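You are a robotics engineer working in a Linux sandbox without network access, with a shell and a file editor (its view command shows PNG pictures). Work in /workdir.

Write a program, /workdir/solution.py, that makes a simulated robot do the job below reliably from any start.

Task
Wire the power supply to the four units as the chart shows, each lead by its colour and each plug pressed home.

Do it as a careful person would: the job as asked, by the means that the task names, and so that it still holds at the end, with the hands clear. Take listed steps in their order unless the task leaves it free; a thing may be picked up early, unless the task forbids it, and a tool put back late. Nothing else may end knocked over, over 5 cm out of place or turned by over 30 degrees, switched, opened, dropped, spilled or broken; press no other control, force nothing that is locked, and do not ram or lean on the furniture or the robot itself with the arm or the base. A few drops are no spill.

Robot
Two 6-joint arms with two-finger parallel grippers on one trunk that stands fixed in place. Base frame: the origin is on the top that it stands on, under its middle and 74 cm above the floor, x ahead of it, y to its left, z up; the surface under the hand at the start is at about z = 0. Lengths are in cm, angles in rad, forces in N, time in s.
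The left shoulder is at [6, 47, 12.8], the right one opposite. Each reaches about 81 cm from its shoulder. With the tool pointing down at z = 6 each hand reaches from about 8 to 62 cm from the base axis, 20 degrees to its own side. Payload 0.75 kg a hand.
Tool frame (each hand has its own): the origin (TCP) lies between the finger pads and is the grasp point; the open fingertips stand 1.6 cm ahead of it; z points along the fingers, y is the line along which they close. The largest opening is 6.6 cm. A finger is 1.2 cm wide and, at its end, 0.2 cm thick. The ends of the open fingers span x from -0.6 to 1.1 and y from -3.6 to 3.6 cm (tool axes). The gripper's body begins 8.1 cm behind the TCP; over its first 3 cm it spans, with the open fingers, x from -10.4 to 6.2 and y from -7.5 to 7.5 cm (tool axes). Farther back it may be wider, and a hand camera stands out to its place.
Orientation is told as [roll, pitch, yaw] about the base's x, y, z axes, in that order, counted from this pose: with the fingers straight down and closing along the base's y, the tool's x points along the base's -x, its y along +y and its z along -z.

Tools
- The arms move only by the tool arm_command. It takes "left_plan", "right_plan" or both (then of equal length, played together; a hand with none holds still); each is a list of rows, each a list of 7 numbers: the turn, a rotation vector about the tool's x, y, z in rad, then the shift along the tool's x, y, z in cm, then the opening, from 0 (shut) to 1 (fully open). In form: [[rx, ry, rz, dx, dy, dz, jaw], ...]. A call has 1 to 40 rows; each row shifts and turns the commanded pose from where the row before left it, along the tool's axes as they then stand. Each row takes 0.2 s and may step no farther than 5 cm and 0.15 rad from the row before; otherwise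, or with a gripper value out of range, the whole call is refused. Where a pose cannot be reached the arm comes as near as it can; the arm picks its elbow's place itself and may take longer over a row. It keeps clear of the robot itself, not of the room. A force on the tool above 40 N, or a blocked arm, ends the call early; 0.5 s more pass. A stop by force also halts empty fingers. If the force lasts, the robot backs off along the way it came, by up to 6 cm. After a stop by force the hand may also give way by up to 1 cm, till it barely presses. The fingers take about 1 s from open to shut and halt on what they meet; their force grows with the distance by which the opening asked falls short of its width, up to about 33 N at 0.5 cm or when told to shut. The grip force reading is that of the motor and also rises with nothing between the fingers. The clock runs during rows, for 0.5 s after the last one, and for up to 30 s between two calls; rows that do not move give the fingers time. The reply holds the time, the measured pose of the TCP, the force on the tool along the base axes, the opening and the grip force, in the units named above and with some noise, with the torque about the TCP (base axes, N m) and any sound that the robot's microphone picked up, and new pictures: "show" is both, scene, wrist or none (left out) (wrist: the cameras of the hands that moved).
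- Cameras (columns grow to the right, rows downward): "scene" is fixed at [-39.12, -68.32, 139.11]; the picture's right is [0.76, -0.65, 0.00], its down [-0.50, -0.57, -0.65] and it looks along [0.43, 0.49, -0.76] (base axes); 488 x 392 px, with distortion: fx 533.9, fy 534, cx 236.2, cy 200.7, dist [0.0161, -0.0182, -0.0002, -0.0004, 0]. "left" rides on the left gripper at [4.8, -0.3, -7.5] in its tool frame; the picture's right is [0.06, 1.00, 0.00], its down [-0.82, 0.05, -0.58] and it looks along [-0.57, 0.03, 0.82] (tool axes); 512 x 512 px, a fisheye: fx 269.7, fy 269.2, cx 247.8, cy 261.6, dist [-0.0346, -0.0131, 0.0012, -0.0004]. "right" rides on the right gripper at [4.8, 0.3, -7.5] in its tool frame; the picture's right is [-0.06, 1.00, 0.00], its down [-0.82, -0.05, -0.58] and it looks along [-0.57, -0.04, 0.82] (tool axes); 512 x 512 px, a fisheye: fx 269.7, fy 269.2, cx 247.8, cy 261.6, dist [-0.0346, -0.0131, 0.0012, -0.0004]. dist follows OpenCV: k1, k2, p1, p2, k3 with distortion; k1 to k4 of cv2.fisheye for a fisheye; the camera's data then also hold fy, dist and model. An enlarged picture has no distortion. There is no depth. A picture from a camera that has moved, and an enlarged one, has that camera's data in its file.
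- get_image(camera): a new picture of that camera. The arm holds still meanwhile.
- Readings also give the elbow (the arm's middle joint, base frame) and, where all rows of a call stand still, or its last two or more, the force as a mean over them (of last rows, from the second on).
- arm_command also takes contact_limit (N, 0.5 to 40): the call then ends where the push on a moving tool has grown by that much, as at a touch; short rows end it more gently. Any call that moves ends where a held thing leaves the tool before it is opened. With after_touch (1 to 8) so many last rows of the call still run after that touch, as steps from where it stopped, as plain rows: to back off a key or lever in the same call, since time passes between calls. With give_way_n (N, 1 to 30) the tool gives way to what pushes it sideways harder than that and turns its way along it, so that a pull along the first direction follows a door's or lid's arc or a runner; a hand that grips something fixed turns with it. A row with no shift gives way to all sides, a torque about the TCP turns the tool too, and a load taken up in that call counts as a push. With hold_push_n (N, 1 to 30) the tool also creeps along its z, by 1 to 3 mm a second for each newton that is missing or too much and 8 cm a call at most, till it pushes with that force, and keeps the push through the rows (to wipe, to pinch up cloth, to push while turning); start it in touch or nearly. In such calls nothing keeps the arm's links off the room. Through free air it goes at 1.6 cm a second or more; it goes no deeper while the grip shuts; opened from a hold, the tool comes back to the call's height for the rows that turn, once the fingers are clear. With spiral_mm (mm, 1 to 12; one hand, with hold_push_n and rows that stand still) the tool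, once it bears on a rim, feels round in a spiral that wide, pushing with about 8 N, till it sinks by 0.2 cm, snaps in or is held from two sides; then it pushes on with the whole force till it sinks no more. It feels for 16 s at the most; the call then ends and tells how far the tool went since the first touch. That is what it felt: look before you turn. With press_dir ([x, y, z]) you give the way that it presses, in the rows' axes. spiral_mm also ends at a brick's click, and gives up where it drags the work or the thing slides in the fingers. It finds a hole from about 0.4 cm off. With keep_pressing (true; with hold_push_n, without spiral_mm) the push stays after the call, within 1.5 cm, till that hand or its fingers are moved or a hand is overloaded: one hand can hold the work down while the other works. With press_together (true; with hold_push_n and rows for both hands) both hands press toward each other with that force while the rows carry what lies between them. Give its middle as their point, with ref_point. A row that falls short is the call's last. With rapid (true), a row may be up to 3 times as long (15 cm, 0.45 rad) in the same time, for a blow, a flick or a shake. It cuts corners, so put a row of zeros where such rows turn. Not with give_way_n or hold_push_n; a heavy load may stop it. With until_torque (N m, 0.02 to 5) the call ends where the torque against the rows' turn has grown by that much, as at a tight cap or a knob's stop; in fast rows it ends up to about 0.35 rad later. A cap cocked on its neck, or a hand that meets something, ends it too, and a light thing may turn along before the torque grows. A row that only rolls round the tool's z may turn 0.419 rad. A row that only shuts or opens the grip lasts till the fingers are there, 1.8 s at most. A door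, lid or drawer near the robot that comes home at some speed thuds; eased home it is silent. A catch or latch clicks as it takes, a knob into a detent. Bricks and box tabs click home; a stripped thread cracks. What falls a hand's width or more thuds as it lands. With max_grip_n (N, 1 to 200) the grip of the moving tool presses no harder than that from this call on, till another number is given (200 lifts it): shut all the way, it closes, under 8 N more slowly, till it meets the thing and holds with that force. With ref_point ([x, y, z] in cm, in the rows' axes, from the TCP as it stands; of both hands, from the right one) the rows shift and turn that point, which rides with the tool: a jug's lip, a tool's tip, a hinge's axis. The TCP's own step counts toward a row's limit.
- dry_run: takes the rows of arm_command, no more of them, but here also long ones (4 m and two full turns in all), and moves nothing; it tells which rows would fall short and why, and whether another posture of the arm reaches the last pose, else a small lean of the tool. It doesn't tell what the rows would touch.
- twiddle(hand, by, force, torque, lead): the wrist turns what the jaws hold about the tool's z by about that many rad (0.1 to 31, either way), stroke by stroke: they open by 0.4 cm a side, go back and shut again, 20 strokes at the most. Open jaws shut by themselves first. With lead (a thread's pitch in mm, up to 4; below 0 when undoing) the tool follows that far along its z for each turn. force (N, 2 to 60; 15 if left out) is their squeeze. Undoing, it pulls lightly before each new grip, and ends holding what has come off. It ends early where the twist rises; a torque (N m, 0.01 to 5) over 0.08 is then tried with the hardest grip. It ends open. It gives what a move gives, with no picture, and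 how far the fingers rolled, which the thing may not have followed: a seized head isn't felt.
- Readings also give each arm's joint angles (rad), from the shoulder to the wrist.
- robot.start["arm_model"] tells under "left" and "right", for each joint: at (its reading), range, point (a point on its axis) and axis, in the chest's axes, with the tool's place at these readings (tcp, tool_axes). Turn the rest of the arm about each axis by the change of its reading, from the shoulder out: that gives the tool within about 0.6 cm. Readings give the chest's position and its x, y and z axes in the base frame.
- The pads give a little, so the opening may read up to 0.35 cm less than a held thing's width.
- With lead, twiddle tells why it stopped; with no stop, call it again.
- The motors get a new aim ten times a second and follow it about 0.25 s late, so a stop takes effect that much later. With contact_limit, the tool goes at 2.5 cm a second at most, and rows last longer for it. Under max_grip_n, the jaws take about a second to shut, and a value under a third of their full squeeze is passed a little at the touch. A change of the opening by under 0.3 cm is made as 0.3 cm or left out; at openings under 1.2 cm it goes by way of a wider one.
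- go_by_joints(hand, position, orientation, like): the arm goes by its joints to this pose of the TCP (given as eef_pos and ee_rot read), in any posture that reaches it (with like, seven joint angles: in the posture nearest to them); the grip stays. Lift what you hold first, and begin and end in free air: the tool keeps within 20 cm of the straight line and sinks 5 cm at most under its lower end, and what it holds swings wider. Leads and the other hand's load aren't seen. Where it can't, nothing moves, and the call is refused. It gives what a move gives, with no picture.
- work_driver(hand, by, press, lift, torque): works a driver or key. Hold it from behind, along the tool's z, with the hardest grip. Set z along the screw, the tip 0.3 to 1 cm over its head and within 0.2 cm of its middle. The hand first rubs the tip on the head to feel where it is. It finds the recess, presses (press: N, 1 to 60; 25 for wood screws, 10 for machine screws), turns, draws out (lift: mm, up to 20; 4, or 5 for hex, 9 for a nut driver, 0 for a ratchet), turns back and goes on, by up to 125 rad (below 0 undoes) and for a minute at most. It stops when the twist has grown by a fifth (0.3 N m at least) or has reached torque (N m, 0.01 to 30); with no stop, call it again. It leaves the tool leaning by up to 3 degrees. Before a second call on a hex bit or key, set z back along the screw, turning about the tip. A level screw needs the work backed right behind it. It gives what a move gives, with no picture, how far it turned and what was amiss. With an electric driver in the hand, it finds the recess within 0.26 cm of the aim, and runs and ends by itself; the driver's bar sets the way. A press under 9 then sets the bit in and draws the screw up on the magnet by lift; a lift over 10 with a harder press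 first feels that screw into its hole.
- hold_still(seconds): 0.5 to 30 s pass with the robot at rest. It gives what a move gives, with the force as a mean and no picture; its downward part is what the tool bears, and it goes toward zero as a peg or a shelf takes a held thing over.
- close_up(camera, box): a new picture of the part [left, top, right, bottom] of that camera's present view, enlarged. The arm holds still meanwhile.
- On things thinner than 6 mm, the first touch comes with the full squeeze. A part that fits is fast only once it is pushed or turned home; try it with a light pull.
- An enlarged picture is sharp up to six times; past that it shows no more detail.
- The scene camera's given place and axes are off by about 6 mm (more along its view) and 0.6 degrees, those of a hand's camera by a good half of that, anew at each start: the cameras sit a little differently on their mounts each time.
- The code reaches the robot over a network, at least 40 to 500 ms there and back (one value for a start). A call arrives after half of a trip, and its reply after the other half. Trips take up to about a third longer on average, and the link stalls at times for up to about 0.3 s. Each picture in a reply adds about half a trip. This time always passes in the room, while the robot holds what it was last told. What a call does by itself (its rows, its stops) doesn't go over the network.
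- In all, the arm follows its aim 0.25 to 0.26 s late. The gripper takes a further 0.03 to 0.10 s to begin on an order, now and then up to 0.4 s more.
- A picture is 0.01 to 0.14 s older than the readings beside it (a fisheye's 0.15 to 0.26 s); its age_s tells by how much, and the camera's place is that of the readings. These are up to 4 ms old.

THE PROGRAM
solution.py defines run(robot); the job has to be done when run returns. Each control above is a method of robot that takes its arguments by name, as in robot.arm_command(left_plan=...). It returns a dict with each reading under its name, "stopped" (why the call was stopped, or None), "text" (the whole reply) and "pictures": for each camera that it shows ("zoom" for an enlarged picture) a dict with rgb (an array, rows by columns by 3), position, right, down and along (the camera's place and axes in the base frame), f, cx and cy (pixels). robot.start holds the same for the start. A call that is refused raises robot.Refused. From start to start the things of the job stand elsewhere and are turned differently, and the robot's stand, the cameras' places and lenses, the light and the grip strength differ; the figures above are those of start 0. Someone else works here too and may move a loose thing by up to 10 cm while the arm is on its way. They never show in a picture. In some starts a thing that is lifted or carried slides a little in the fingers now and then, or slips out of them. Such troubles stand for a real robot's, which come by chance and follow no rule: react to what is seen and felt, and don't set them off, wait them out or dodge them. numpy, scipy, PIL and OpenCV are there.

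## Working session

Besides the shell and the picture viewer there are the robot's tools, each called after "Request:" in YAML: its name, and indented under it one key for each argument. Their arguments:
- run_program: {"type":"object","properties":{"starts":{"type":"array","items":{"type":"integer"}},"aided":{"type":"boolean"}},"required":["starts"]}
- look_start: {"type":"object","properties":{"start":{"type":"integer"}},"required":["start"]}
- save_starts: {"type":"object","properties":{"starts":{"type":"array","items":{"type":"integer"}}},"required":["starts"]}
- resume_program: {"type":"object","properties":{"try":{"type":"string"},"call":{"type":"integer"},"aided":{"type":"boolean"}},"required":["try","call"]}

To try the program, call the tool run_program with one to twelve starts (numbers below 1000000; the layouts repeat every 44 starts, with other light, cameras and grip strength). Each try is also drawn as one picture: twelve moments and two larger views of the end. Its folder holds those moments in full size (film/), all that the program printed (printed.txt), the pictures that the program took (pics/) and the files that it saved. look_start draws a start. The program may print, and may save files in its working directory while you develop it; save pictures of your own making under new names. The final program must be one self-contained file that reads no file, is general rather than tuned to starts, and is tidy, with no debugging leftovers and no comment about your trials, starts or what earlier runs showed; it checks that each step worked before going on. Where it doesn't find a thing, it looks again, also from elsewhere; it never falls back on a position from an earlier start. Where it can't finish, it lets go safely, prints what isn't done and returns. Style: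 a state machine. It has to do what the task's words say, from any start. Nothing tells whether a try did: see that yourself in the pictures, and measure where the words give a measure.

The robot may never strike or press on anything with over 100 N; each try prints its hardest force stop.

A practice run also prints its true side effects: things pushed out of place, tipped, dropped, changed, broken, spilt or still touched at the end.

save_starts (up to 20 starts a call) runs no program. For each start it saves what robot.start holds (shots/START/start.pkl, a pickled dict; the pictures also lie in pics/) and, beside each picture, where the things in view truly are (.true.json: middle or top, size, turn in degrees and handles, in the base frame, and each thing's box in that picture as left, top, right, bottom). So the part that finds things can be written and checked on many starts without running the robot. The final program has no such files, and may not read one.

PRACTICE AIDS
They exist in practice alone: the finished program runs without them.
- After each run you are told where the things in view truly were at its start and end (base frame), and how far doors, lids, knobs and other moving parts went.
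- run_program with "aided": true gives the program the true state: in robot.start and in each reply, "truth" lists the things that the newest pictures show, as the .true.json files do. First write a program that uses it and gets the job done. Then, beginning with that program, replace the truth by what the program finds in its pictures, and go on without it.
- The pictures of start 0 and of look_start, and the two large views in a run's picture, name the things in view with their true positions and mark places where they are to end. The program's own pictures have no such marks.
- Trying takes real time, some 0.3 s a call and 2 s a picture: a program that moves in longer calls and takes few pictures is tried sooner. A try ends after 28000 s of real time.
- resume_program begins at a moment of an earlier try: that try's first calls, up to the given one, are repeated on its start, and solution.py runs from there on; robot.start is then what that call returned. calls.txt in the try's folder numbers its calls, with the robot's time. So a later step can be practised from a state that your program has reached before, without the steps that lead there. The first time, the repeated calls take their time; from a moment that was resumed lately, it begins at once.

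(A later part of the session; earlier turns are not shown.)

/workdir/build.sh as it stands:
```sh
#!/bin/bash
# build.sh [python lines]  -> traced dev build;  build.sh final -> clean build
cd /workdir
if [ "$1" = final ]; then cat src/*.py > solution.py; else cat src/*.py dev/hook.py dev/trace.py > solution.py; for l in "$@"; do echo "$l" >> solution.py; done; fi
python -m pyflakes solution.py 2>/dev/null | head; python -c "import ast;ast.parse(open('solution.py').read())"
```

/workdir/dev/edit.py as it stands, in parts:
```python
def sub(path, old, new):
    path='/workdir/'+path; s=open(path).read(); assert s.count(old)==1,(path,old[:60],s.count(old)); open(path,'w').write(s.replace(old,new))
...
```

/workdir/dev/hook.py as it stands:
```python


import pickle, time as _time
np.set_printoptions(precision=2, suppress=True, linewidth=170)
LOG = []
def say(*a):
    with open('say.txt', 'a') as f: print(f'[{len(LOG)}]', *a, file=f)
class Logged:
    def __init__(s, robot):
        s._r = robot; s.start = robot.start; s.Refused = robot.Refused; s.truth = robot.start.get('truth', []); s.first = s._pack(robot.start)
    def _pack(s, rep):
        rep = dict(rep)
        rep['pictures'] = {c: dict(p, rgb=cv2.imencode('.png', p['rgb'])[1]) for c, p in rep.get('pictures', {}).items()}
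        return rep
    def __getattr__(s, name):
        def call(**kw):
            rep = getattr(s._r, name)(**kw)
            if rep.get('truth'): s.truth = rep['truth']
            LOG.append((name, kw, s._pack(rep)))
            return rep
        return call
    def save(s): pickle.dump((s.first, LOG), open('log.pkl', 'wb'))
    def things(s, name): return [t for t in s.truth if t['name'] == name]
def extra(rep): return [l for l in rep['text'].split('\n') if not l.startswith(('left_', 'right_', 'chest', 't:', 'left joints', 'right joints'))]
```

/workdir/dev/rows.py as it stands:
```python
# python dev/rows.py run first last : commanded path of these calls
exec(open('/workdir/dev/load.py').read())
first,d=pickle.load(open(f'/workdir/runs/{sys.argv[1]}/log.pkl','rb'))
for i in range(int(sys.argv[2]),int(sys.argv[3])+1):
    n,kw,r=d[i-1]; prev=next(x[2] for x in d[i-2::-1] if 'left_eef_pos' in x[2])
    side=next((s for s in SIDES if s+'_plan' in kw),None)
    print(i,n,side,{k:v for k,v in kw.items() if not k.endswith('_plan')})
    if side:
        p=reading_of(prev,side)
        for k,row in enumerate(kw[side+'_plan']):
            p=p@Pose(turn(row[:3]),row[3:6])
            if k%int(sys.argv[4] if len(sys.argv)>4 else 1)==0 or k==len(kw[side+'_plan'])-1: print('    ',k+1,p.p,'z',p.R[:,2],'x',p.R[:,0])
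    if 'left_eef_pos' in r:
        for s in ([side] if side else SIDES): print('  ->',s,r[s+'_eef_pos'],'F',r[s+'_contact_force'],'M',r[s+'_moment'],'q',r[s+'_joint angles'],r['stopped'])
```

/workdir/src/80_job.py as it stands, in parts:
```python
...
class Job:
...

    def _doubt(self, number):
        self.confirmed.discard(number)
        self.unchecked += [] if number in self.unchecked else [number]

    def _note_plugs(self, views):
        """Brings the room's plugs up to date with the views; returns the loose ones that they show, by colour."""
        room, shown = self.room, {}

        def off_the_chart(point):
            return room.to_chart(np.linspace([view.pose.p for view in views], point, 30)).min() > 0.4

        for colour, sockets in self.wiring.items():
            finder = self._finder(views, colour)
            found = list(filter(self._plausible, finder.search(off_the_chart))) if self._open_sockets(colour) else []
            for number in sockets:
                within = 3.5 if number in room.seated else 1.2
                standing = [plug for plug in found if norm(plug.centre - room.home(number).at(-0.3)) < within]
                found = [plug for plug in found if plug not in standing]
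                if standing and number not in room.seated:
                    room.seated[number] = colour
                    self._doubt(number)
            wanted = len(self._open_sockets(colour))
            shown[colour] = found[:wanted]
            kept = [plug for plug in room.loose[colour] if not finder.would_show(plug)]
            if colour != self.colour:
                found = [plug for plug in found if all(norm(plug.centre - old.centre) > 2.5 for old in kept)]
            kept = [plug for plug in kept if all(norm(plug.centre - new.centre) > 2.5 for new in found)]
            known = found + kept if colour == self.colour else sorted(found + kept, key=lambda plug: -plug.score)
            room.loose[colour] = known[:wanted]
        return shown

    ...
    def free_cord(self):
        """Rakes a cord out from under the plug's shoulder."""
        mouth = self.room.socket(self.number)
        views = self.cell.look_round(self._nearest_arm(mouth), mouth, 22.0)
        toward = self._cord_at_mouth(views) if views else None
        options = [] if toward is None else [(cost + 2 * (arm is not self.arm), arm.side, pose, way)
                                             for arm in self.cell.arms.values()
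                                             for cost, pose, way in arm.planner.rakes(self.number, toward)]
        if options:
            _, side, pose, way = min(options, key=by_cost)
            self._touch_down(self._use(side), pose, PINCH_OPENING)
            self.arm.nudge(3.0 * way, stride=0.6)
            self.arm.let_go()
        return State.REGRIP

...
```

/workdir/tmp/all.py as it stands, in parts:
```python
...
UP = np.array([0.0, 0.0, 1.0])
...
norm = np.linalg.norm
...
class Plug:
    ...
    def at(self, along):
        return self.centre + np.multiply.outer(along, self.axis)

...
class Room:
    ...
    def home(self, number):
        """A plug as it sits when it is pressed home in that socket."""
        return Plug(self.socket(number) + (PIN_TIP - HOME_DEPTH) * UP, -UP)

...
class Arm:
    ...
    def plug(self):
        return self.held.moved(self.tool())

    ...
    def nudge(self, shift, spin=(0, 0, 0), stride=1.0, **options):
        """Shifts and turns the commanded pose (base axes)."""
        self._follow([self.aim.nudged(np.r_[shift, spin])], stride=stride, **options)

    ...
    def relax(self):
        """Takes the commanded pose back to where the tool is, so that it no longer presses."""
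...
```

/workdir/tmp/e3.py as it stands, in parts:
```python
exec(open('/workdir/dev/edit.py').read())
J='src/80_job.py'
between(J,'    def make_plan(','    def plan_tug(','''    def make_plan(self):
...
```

```bash
cd /workdir && ls runs | tail -3 && grep -vE "look|note|bear|nudge" runs/041_start48/say.txt | sed -e 's/  */ /g' | cut -c1-170 | head -40; python dev/rows.py 041_start48 8 20 | cut -c1-170
```

```text
039_start63
040_start55
041_start48
[1] == choose_lead None t=770 wall=1792
[1] == inspect None t=770 wall=1792
[3] seated A [38.64 20.33 6.19] ax[ 0.08 0.06 -0.99] s0.96 gap 0.25 dist 17 TRUE [38.3, 20.8, 6.2] y-18 t4 [28.6, 8.0, 6.0] y109 t2
[3] cord at mouth 15 1
[3] == free_cord red t=770 wall=1796
[7] cord at mouth 15 2
[16] touched [37.61 20.07 6.2 ] [ 0. 0. -1.] [-0.26 0.97 0. ] [37.48 20.22 6.21] [-5.5 5.7 10.3]
[18] relax [] [38.89 19.94 6.22] [ 3.2 -2.9 4.4]
[19] grip 2.6 2.54 [38.89 19.95 6.23]
[21] feel [0. 0. 8.] [38.8 19.91 17.74] [-0.5 -0.2 -6. ]
[21] == regrip red t=808 wall=1931
[24] seated A [38.82 20.28 6.29] ax[-0.06 0.07 -1. ] s0.96 gap 0.35 dist 20 TRUE [38.6, 20.7, 6.2] y-17 t3 [28.6, 8.0, 6.0] y109 t2
[27] seated A [38.89 20.38 6.33] ax[-0.05 -0.01 -1. ] s0.94 gap 0.39 dist 16 TRUE [38.6, 20.7, 6.2] y-17 t3 [28.6, 8.0, 6.0] y109 t2
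[32] seated A [38.88 20.38 6.32] ax[-0.05 -0. -1. ] s0.88 gap 0.38 dist 13 TRUE [38.6, 20.7, 6.2] y-17 t3 [28.6, 8.0, 6.0] y109 t2
[35] grip 0.0 0.56 [38.96 20.51 9.57]
[35] == press red t=827 wall=1972
[38] HEARD snap
[43] relax [] [38.81 20.61 9.27] [-0.9 1. 4.4]
[43] == release red t=838 wall=2033
[44] relax [] [38.81 20.61 9.27] [-0.6 1.4 5.1]
[45] grip 2.6 2.57 [38.86 20.65 9.27]
[47] feel [0. 0. 2.] [38.63 22.65 14.48] [-0.2 -0.8 -7. ]
[47] == choose_lead red t=844 wall=2051
[47] == inspect red t=844 wall=2051
[49] seated A [38.77 20.37 6.04] ax[ 0. 0.01 -1. ] s0.97 gap 0.09 dist 18 TRUE [38.5, 20.8, 6.0] y-19 t0 [28.6, 8.0, 6.0] y109 t2
[49] cord at mouth 30 1
[52] seated A [38.84 20.32 5.89] ax[-0.07 0.04 -1. ] s0.96 gap -0.05 dist 25 TRUE [38.5, 20.8, 6.0] y-19 t0 [28.6, 8.0, 6.0] y109 t2
[52] cord at mouth 105 1
[52] == choose_lead red t=849 wall=2064
[52] == verify red t=849 wall=2064
[56] == choose_lead red t=857 wall=2076
[56] == verify red t=857 wall=2076
[56] == finish red t=857 wall=2076
[57] snaps [(438, 8), (484, 8), (489, 8), (493, 8)] wall 2081
8 arm_command left {}
     1 [40.12 21.02 19.17] z [ 0.01  0.1  -1.  ] x [1.   0.   0.01]
     2 [40.16 20.95 23.1 ] z [ 0.01  0.09 -1.  ] x [1.   0.01 0.01]
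     3 [40.07 20.93 23.49] z [ 0.01  0.09 -1.  ] x [0.99 0.14 0.02]
     4 [39.96 20.93 23.49] z [ 0.01  0.09 -1.  ] x [0.96 0.27 0.03]
     5 [39.86 20.92 23.49] z [ 0.01  0.09 -1.  ] x [0.92 0.4  0.05]
     6 [39.76 20.91 23.49] z [ 0.01  0.09 -1.  ] x [0.85 0.52 0.06]
     7 [39.66 20.91 23.49] z [ 0.01  0.09 -1.  ] x [0.77 0.63 0.07]
     8 [39.56 20.9  23.49] z [ 0.01  0.09 -1.  ] x [0.68 0.73 0.08]
     9 [39.46 20.89 23.49] z [ 0.01  0.09 -1.  ] x [0.57 0.82 0.08]
     10 [39.36 20.89 23.49] z [ 0.01  0.09 -1.  ] x [0.45 0.89 0.09]
     11 [39.26 20.88 23.49] z [ 0.01  0.09 -1.  ] x [0.33 0.94 0.09]
     12 [39.16 20.88 23.5 ] z [ 0.02  0.09 -1.  ] x [0.19 0.98 0.09]
     13 [39.05 20.87 23.5 ] z [ 0.02  0.09 -1.  ] x [0.06 0.99 0.09]
     14 [38.95 20.87 23.5 ] z [ 0.02  0.09 -1.  ] x [-0.08  0.99  0.09]
     15 [38.85 20.86 23.5 ] z [ 0.02  0.09 -1.  ] x [-0.22  0.97  0.08]
     16 [38.75 20.86 23.5 ] z [ 0.02  0.09 -1.  ] x [-0.35  0.93  0.07]
     17 [38.65 20.86 23.5 ] z [ 0.02  0.09 -1.  ] x [-0.47  0.88  0.07]
     18 [38.55 20.85 23.5 ] z [ 0.02  0.08 -1.  ] x [-0.59  0.81  0.06]
     19 [38.45 20.85 23.5 ] z [ 0.02  0.08 -1.  ] x [-0.69  0.72  0.05]
     20 [38.34 20.85 23.5 ] z [ 0.02  0.08 -1.  ] x [-0.79  0.62  0.03]
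     21 [38.24 20.84 23.5 ] z [ 0.02  0.08 -1.  ] x [-0.86  0.5   0.02]
     22 [38.14 20.84 23.51] z [ 0.02  0.08 -1.  ] x [-0.92  0.38  0.01]
     23 [38.03 20.84 23.51] z [ 0.02  0.08 -1.  ] x [-0.97  0.25 -0.  ]
     24 [37.93 20.83 23.51] z [ 0.02  0.08 -1.  ] x [-0.99  0.12 -0.01]
     25 [37.83 20.83 23.51] z [ 0.02  0.08 -1.  ] x [-1.   -0.02 -0.03]
     26 [37.72 20.82 23.51] z [ 0.03  0.08 -1.  ] x [-0.99 -0.16 -0.04]
     27 [37.64 20.84 22.54] z [ 0.03  0.08 -1.  ] x [-0.97 -0.26 -0.05]
     28 [37.6  20.9  18.61] z [ 0.03  0.08 -1.  ] x [-0.97 -0.25 -0.05]
     29 [37.54 20.94 14.68] z [ 0.03  0.08 -1.  ] x [-0.97 -0.24 -0.04]
     30 [37.51 20.96 12.71] z [ 0.03  0.08 -1.  ] x [-0.97 -0.23 -0.04]
  -> left [37.8, 20.82, 13.34] F [1.3, -1.8, 5.5] M [0.26, 0.15, -0.01] q [0.728, 0.218, 0.0, 1.607, -0.082, 1.326, 0.984] None
9 get_image None {'camera': 'left'}
10 arm_command left {}
     1 [37.8  20.75 12.1 ] z [ 0.04  0.07 -1.  ] x [-0.97 -0.23 -0.06]
     2 [37.81 20.68 10.86] z [ 0.04  0.06 -1.  ] x [-0.97 -0.23 -0.05]
  -> left [37.77, 20.61, 10.93] F [1.2, -2.1, 5.3] M [0.28, 0.12, -0.04] q [0.73, 0.25, 0.0, 1.646, -0.077, 1.265, 0.988] None
11 arm_command left {}
     1 [37.77 20.63 10.1 ] z [ 0.04  0.07 -1.  ] x [-0.97 -0.23 -0.05]
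     2 [37.77 20.65  9.26] z [ 0.04  0.06 -1.  ] x [-0.97 -0.23 -0.05]
  -> left [37.74, 20.62, 9.36] F [1.0, -1.9, 5.0] M [0.22, 0.19, 0.0] q [0.73, 0.264, 0.0, 1.681, -0.077, 1.211, 0.981] None
12 arm_command left {}
     1 [37.75 20.63  8.56] z [ 0.04  0.06 -1.  ] x [-0.97 -0.22 -0.05]
     2 [37.76 20.63  7.75] z [ 0.04  0.06 -1.  ] x [-0.97 -0.22 -0.05]
  -> left [37.82, 20.51, 7.78] F [1.6, -2.1, 5.4] M [0.16, 0.19, 0.0] q [0.73, 0.286, 0.0, 1.703, -0.079, 1.164, 0.979] None
13 arm_command left {}
     1 [37.75 20.61  6.6 ] z [ 0.03  0.06 -1.  ] x [-0.97 -0.22 -0.05]
  -> left [37.78, 20.52, 6.66] F [0.9, -2.0, 8.0] M [0.21, 0.1, -0.02] q [0.726, 0.304, 0.0, 1.717, -0.072, 1.138, 0.972] None
14 arm_command left {}
     1 [37.65 20.64  6.49] z [ 0.03  0.06 -1.  ] x [-0.98 -0.22 -0.04]
  -> left [37.73, 20.6, 6.51] F [1.8, -2.5, 6.4] M [0.07, 0.07, 0.0] q [0.726, 0.305, 0.0, 1.721, -0.072, 1.136, 0.976] None
15 arm_command left {}
     1 [37.59 20.69  6.21] z [ 0.03  0.07 -1.  ] x [-0.98 -0.22 -0.04]
  -> left [37.58, 20.79, 6.17] F [-0.5, 0.4, 5.0] M [-0.04, -0.09, -0.03] q [0.724, 0.305, 0.0, 1.733, -0.072, 1.126, 0.979] None
16 arm_command left {}
     1 [37.52 20.76  5.76] z [ 0.02  0.07 -1.  ] x [-0.98 -0.22 -0.04]
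  -> left [37.57, 20.78, 6.07] F [-5.5, 5.7, 10.3] M [-0.26, -0.06, 0.05] q [0.724, 0.307, 0.0, 1.733, -0.072, 1.126, 0.979] None
17 arm_command left {}
     1 [37.81 20.85  6.07] z [ 0.02  0.06 -1.  ] x [-0.97 -0.22 -0.04]
     2 [38.29 20.98  6.08] z [ 0.02  0.06 -1.  ] x [-0.97 -0.22 -0.04]
     3 [38.78 21.11  6.09] z [ 0.02  0.06 -1.  ] x [-0.97 -0.22 -0.04]
     4 [39.26 21.24  6.1 ] z [ 0.02  0.06 -1.  ] x [-0.97 -0.22 -0.04]
     5 [39.74 21.38  6.11] z [ 0.02  0.06 -1.  ] x [-0.97 -0.22 -0.04]
     6 [40.22 21.51  6.12] z [ 0.02  0.06 -1.  ] x [-0.97 -0.22 -0.04]
     7 [40.46 21.57  6.12] z [ 0.02  0.06 -1.  ] x [-0.97 -0.22 -0.04]
  -> left [38.91, 20.48, 6.08] F [-15.3, 5.4, 11.9] M [-0.19, -0.01, -0.07] q [0.705, 0.353, 0.0, 1.663, -0.059, 1.166, 0.911] None
18 arm_command left {}
     1 [38.75 20.34  6.18] z [ 0.01  0.07 -1.  ] x [-0.98 -0.18 -0.02]
     2 [38.42 20.06  6.39] z [ 0.01  0.06 -1.  ] x [-0.99 -0.17 -0.02]
     3 [38.09 19.77  6.6 ] z [ 0.01  0.06 -1.  ] x [-0.99 -0.16 -0.02]
     4 [37.76 19.49  6.81] z [ 0.01  0.06 -1.  ] x [-0.99 -0.15 -0.02]
     5 [37.6  19.35  6.91] z [ 0.01  0.06 -1.  ] x [-0.99 -0.15 -0.02]
  -> left [38.96, 20.5, 6.07] F [3.2, -2.9, 4.4] M [-0.09, 0.06, 0.06] q [0.705, 0.353, 0.0, 1.663, -0.066, 1.166, 0.916] None
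19 arm_command left {}
     1 [38.96 20.5   6.07] z [ 0.01  0.07 -1.  ] x [-0.98 -0.18 -0.02]
  -> left [38.96, 20.5, 6.08] F [4.4, -3.1, 4.5] M [-0.09, 0.08, 0.02] q [0.705, 0.353, 0.0, 1.663, -0.066, 1.166, 0.916] None
20 arm_command left {}
     1 [38.97 20.49  6.83] z [ 0.01  0.07 -1.  ] x [-0.98 -0.18 -0.02]
     2 [38.99 20.48  8.33] z [ 0.01  0.07 -1.  ] x [-0.98 -0.18 -0.02]
     3 [39.01 20.46  9.83] z [ 0.01  0.07 -1.  ] x [-0.98 -0.18 -0.02]
     4 [39.02 20.45 10.58] z [ 0.01  0.07 -1.  ] x [-0.98 -0.18 -0.02]
  -> left [38.74, 20.79, 9.48] F [0.0, 0.7, -8.0] M [-0.21, -0.22, 0.02] q [0.705, 0.312, 0.0, 1.604, -0.066, 1.288, 0.911] None
```

```bash
cd /workdir && python - <<'E'
exec(open('/workdir/dev/edit.py').read())
sub('src/80_job.py',"            self.arm.nudge(3.0 * way, stride=0.6)\n","            self.arm.relax()\n            self.arm.nudge(2.8 * way + 0.1 * UP, stride=0.6)\n")
E
grep -h "snaps" runs/037_start25/say.txt runs/037_start27/say.txt | cut -c1-300;  ./build.sh "RESUME=('037_start27', 553)" "STOP['calls']=70"
```

```text
[561] snaps [(28, 0), (38, 0), (48, 0), (85, 1), (129, 2), (167, 3), (201, 4), (223, 4), (300, 5), (369, 6), (389, 6), (411, 6), (457, 7), (484, 7), (556, 8), (560, 8)] wall 2055
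[585] snaps [(28, 0), (123, 1), (165, 2), (202, 3), (226, 3), (247, 3), (283, 4), (308, 4), (346, 5), (393, 6), (414, 6), (483, 7), (504, 7), (554, 8), (580, 8), (584, 8)] wall 2367
```

```bash
cd /workdir && ./build.sh "RESUME=('037_start27', 554)" "STOP['calls']=70"
```

```text
(no output)
```

Request:
resume_program:
  try: "037_start27"
  call: 554
  aided: true

```text
start 27: the program ran to its end; ended at 974 s after 54 calls; force stops 0; side effects: none; picture: runs/042_start27/film.png
truly, at the start (base frame, cm): red lead middle [49.1, -9.5, 0.3]; red plug middle [42.3, -5.3, 0.7], turned 64.0 degrees; red plug middle [40.4, -9.1, 0.7], turned 64.0 degrees; blue lead middle [29.8, 36.2, 0.3]; blue plug middle [20.8, 37.9, 0.7], turned 93.0 degrees; blue plug middle [21.0, 33.7, 0.7], turned 93.0 degrees; yellow lead middle [30.2, 23.8, 0.3]; yellow plug middle [21.4, 26.1, 0.7], turned 89.0 degrees; yellow plug middle [21.3, 21.9, 0.7], turned 89.0 degrees; green lead middle [43.5, -16.5, 0.3]; green plug middle [35.2, -20.4, 0.7], turned 128.0 degrees; green plug middle [37.7, -23.7, 0.7], turned 128.0 degrees; machine base middle [38.3, 12.2, 2.3], turned -90.0 degrees; wiring chart middle [63.8, 8.0, 13.3], turned -94.0 degrees; new temperature probe middle [36.5, -33.3, 2.8], turned -90.0 degrees; probe holder middle [36.5, -33.3, 1.2], turned -90.0 degrees
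truly, at the end (base frame, cm): red lead middle [37.3, 15.6, 11.7]; red plug middle [43.6, 22.2, 6.0], turned -83.0 degrees; red plug middle [34.2, 9.0, 6.0], turned 107.0 degrees; blue lead middle [40.2, 21.0, 8.0]; blue plug middle [34.2, 22.1, 6.0], turned 98.0 degrees; blue plug middle [43.6, 15.5, 6.0], turned 10.0 degrees; yellow lead middle [35.5, 7.5, 8.0]; yellow plug middle [34.2, 2.3, 6.0], turned -56.0 degrees; yellow plug middle [43.5, 8.9, 6.0], turned 12.0 degrees; green lead middle [37.3, 8.5, 13.3]; green plug middle [43.6, 2.3, 6.0], turned -158.0 degrees; green plug middle [34.2, 15.5, 6.0], turned -76.0 degrees; head cover middle [34.3, -53.5, 6.7], turned -90.0 degrees; new temperature probe middle [36.5, -33.3, 2.8], turned -90.0 degrees; probe holder middle [36.5, -33.3, 1.2], turned -90.0 degrees; scrap tray middle [27.7, -74.2, 1.1], turned -90.0 degrees
```

```bash
cd /workdir && grep -E "seated|cord at|touched|relax|HEARD|SETB|== (free|regrip|finish)" runs/042_start27/say.txt | sed -e 's/  */ /g' | cut -c1-150 | head -30; ./build.sh "RESUME=('037_start25', 457)" "STOP['state']='find_plugs'"
```

```text
[3] seated A [43.54 22.64 6.3 ] ax[-0.04 -0. -1. ] s0.97 gap 0.36 dist 16 TRUE [43.6, 22.1, 6.3] y-80 t2 [34.2, 9.0, 6.0] y107 t1
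[3] cord at mouth 180 1
[3] == free_cord red t=894 wall=2100
[7] cord at mouth -165 2
[15] touched [44.63 22.98 6.2 ] [ 0. 0. -1.] [-0.26 0.97 0. ] [44.5 23.08 6.06] [ 0.4 -2.1 9.4]
[16] relax [] [44.41 23.15 6.11] [-6.9 4.8 -2.6]
[18] relax [] [42.47 22.74 6.18] [-7.7 5.3 -1.8]
[21] == regrip red t=926 wall=2199
[24] seated A [43.44 22.61 6.29] ax[-0. 0.04 -1. ] s0.97 gap 0.35 dist 20 TRUE [43.6, 22.1, 6.3] y-80 t1 [34.2, 9.0, 6.0] y107 t1
[27] seated A [43.49 22.61 6.31] ax[-0. 0.04 -1. ] s0.97 gap 0.37 dist 16 TRUE [43.6, 22.1, 6.3] y-80 t1 [34.2, 9.0, 6.0] y107 t1
[32] seated A [43.47 22.52 6.24] ax[ 0.01 0.1 -0.99] s0.97 gap 0.30 dist 13 TRUE [43.6, 22.1, 6.3] y-80 t1 [34.2, 9.0, 6.0] y107 t1
[37] HEARD snap
[40] relax [] [43.37 22.63 9.09] [-3.2 1.8 -1.6]
[41] relax [] [43.36 22.62 9.1 ] [-4.5 1.4 -4.1]
[46] seated A [43.51 22.68 5.95] ax[-0.02 -0.01 -1. ] s0.95 gap 0.01 dist 17 TRUE [43.6, 22.2, 6.0] y-83 t2 [34.2, 9.0, 6.0] y107 t1
[46] cord at mouth -150 1
[49] seated A [43.56 22.74 5.97] ax[-0.05 -0.02 -1. ] s0.96 gap 0.02 dist 25 TRUE [43.6, 22.2, 6.0] y-83 t2 [34.2, 9.0, 6.0] y107 t1
[49] cord at mouth -165 1
[53] == finish red t=968 wall=2303
```

Request:
resume_program:
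  try: "037_start25"
  call: 457
  aided: true

```text
start 25: the program ran to its end; ended at 668 s after 46 calls; force stops 0; side effects: none; picture: runs/043_start25/film.png
truly, at the start (base frame, cm): red lead middle [26.3, 3.7, 0.3]; red plug middle [17.5, 6.2, 0.7], turned 87.0 degrees; red plug middle [17.3, 2.0, 0.7], turned 87.0 degrees; blue lead middle [46.6, 48.7, 0.3]; blue plug middle [37.5, 49.4, 0.7], turned 99.0 degrees; blue plug middle [38.2, 45.2, 0.7], turned 99.0 degrees; yellow lead middle [43.2, 29.0, 0.3]; yellow plug middle [36.7, 35.2, 0.7], turned 55.0 degrees; yellow plug middle [34.3, 31.7, 0.7], turned 55.0 degrees; green lead middle [33.9, -4.0, 0.3]; green plug middle [25.2, -6.8, 0.7], turned 121.0 degrees; green plug middle [27.3, -10.4, 0.7], turned 121.0 degrees; machine base middle [35.4, 12.6, 2.3], turned -86.0 degrees; wiring chart middle [60.4, 9.3, 13.3], turned -90.0 degrees; new temperature probe middle [37.1, -32.9, 2.8], turned -86.0 degrees; probe holder middle [37.1, -32.9, 1.2], turned -86.0 degrees
truly, at the end (base frame, cm): red lead middle [43.5, 29.5, 3.7]; red plug middle [39.9, 22.9, 6.0], turned 72.0 degrees; red plug middle [53.3, 38.2, 0.7], turned -48.0 degrees; blue lead middle [36.7, 22.4, 9.7]; blue plug middle [30.5, 22.2, 6.0], turned 108.0 degrees; blue plug middle [40.3, 16.2, 6.0], turned 15.0 degrees; yellow lead middle [40.1, 3.2, 8.7]; yellow plug middle [31.9, 2.5, 6.0], turned -25.0 degrees; yellow plug middle [40.8, 9.7, 6.0], turned 25.0 degrees; green lead middle [34.5, 8.0, 13.2]; green plug middle [41.2, 3.1, 6.0], turned 36.0 degrees; green plug middle [31.0, 15.6, 6.0], turned -51.0 degrees; machine base middle [35.4, 12.6, 2.3], turned -86.0 degrees; wiring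 chart middle [60.4, 9.3, 13.3], turned -90.0 degrees; head cover middle [36.5, -53.2, 6.7], turned -86.0 degrees; new temperature probe middle [37.1, -32.9, 2.8], turned -86.0 degrees
```

```bash
cd /workdir && grep -E "seated|cord at|touched|relax|HEARD|SETB|== (free|regrip|finish)" runs/043_start25/say.txt | sed -e 's/  */ /g' | cut -c1-150 | head -30
```

```text
[3] seated A [40.1 22.6 6.17] ax[-0.11 0.01 -0.99] s0.97 gap 0.24 dist 19 TRUE [40.0, 22.9, 6.2] y73 t3 [53.3, 38.2, 0.7] y-48 t90
[3] cord at mouth -165 1
[3] == free_cord red t=615 wall=1407
[7] cord at mouth -165 2
[15] touched [41.33 22.98 6.3 ] [-0.17 -0.04 -0.98] [-0.26 0.97 0. ] [41.19 23.07 6.18] [ 4.4 -0.8 11. ]
[16] relax [] [41.19 23.07 6.18] [ 6.5 -4.3 10.3]
[18] relax [] [39.08 23.09 6.2 ] [ 2.2 -2.3 6.9]
[21] == regrip red t=644 wall=1499
[24] seated A [39.89 22.65 6.43] ax[ 0. -0.02 -1. ] s0.65 gap 0.48 dist 18 TRUE [39.9, 23.0, 6.2] y72 t4 [53.3, 38.2, 0.7] y-48 t90
[27] seated A [39.88 22.66 6.22] ax[ 0. -0.03 -1. ] s0.66 gap 0.27 dist 15 TRUE [39.9, 23.0, 6.2] y72 t3 [53.3, 38.2, 0.7] y-48 t90
[32] seated A [39.88 22.59 6.18] ax[ 0.01 0. -1. ] s0.66 gap 0.23 dist 12 TRUE [39.9, 23.0, 6.2] y72 t3 [53.3, 38.2, 0.7] y-48 t90
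[38] HEARD snap
[40] relax [] [40.17 23.04 9.03] [ 1.8 -0.5 7.5]
[41] relax [] [40.17 23.04 9.03] [ 1.1 -1.6 6.9]
[46] seated A [39.95 22.62 5.86] ax[-0.01 -0.03 -1. ] s0.62 gap -0.08 dist 17 TRUE [39.9, 22.9, 6.0] y72 t2 [53.3, 38.2, 0.7] y-48 t90
```

```bash
cd /workdir && python - <<'E'
exec(open('/workdir/dev/edit.py').read())
sub('src/80_job.py','''                within = 3.5 if number in room.seated else 1.2
                standing = [plug for plug in found if norm(plug.centre - room.home(number).at(-0.3)) < within]
''','''                standing = [plug for plug in found if self._stands_in(plug, number)]
''')
sub('src/80_job.py','''    def _doubt(self, number):''','''    def _stands_in(self, plug, number):
        """What is found near a seated plug is that plug itself, unless it is plainly seen to lie on its side."""
        apart = number not in self.room.seated or abs(plug.axis[2]) < 0.5 and plug.score > 0.85
        return norm(plug.centre - self.room.home(number).at(-0.3)) < (1.2 if apart else 3.5)

    def _doubt(self, number):''')
E
./build.sh "STOP['calls']=1000"; rm -rf tmp/src_044; cp -r src tmp/src_044; awk 'length>120' src/*.py
```

```text
(no output)
```

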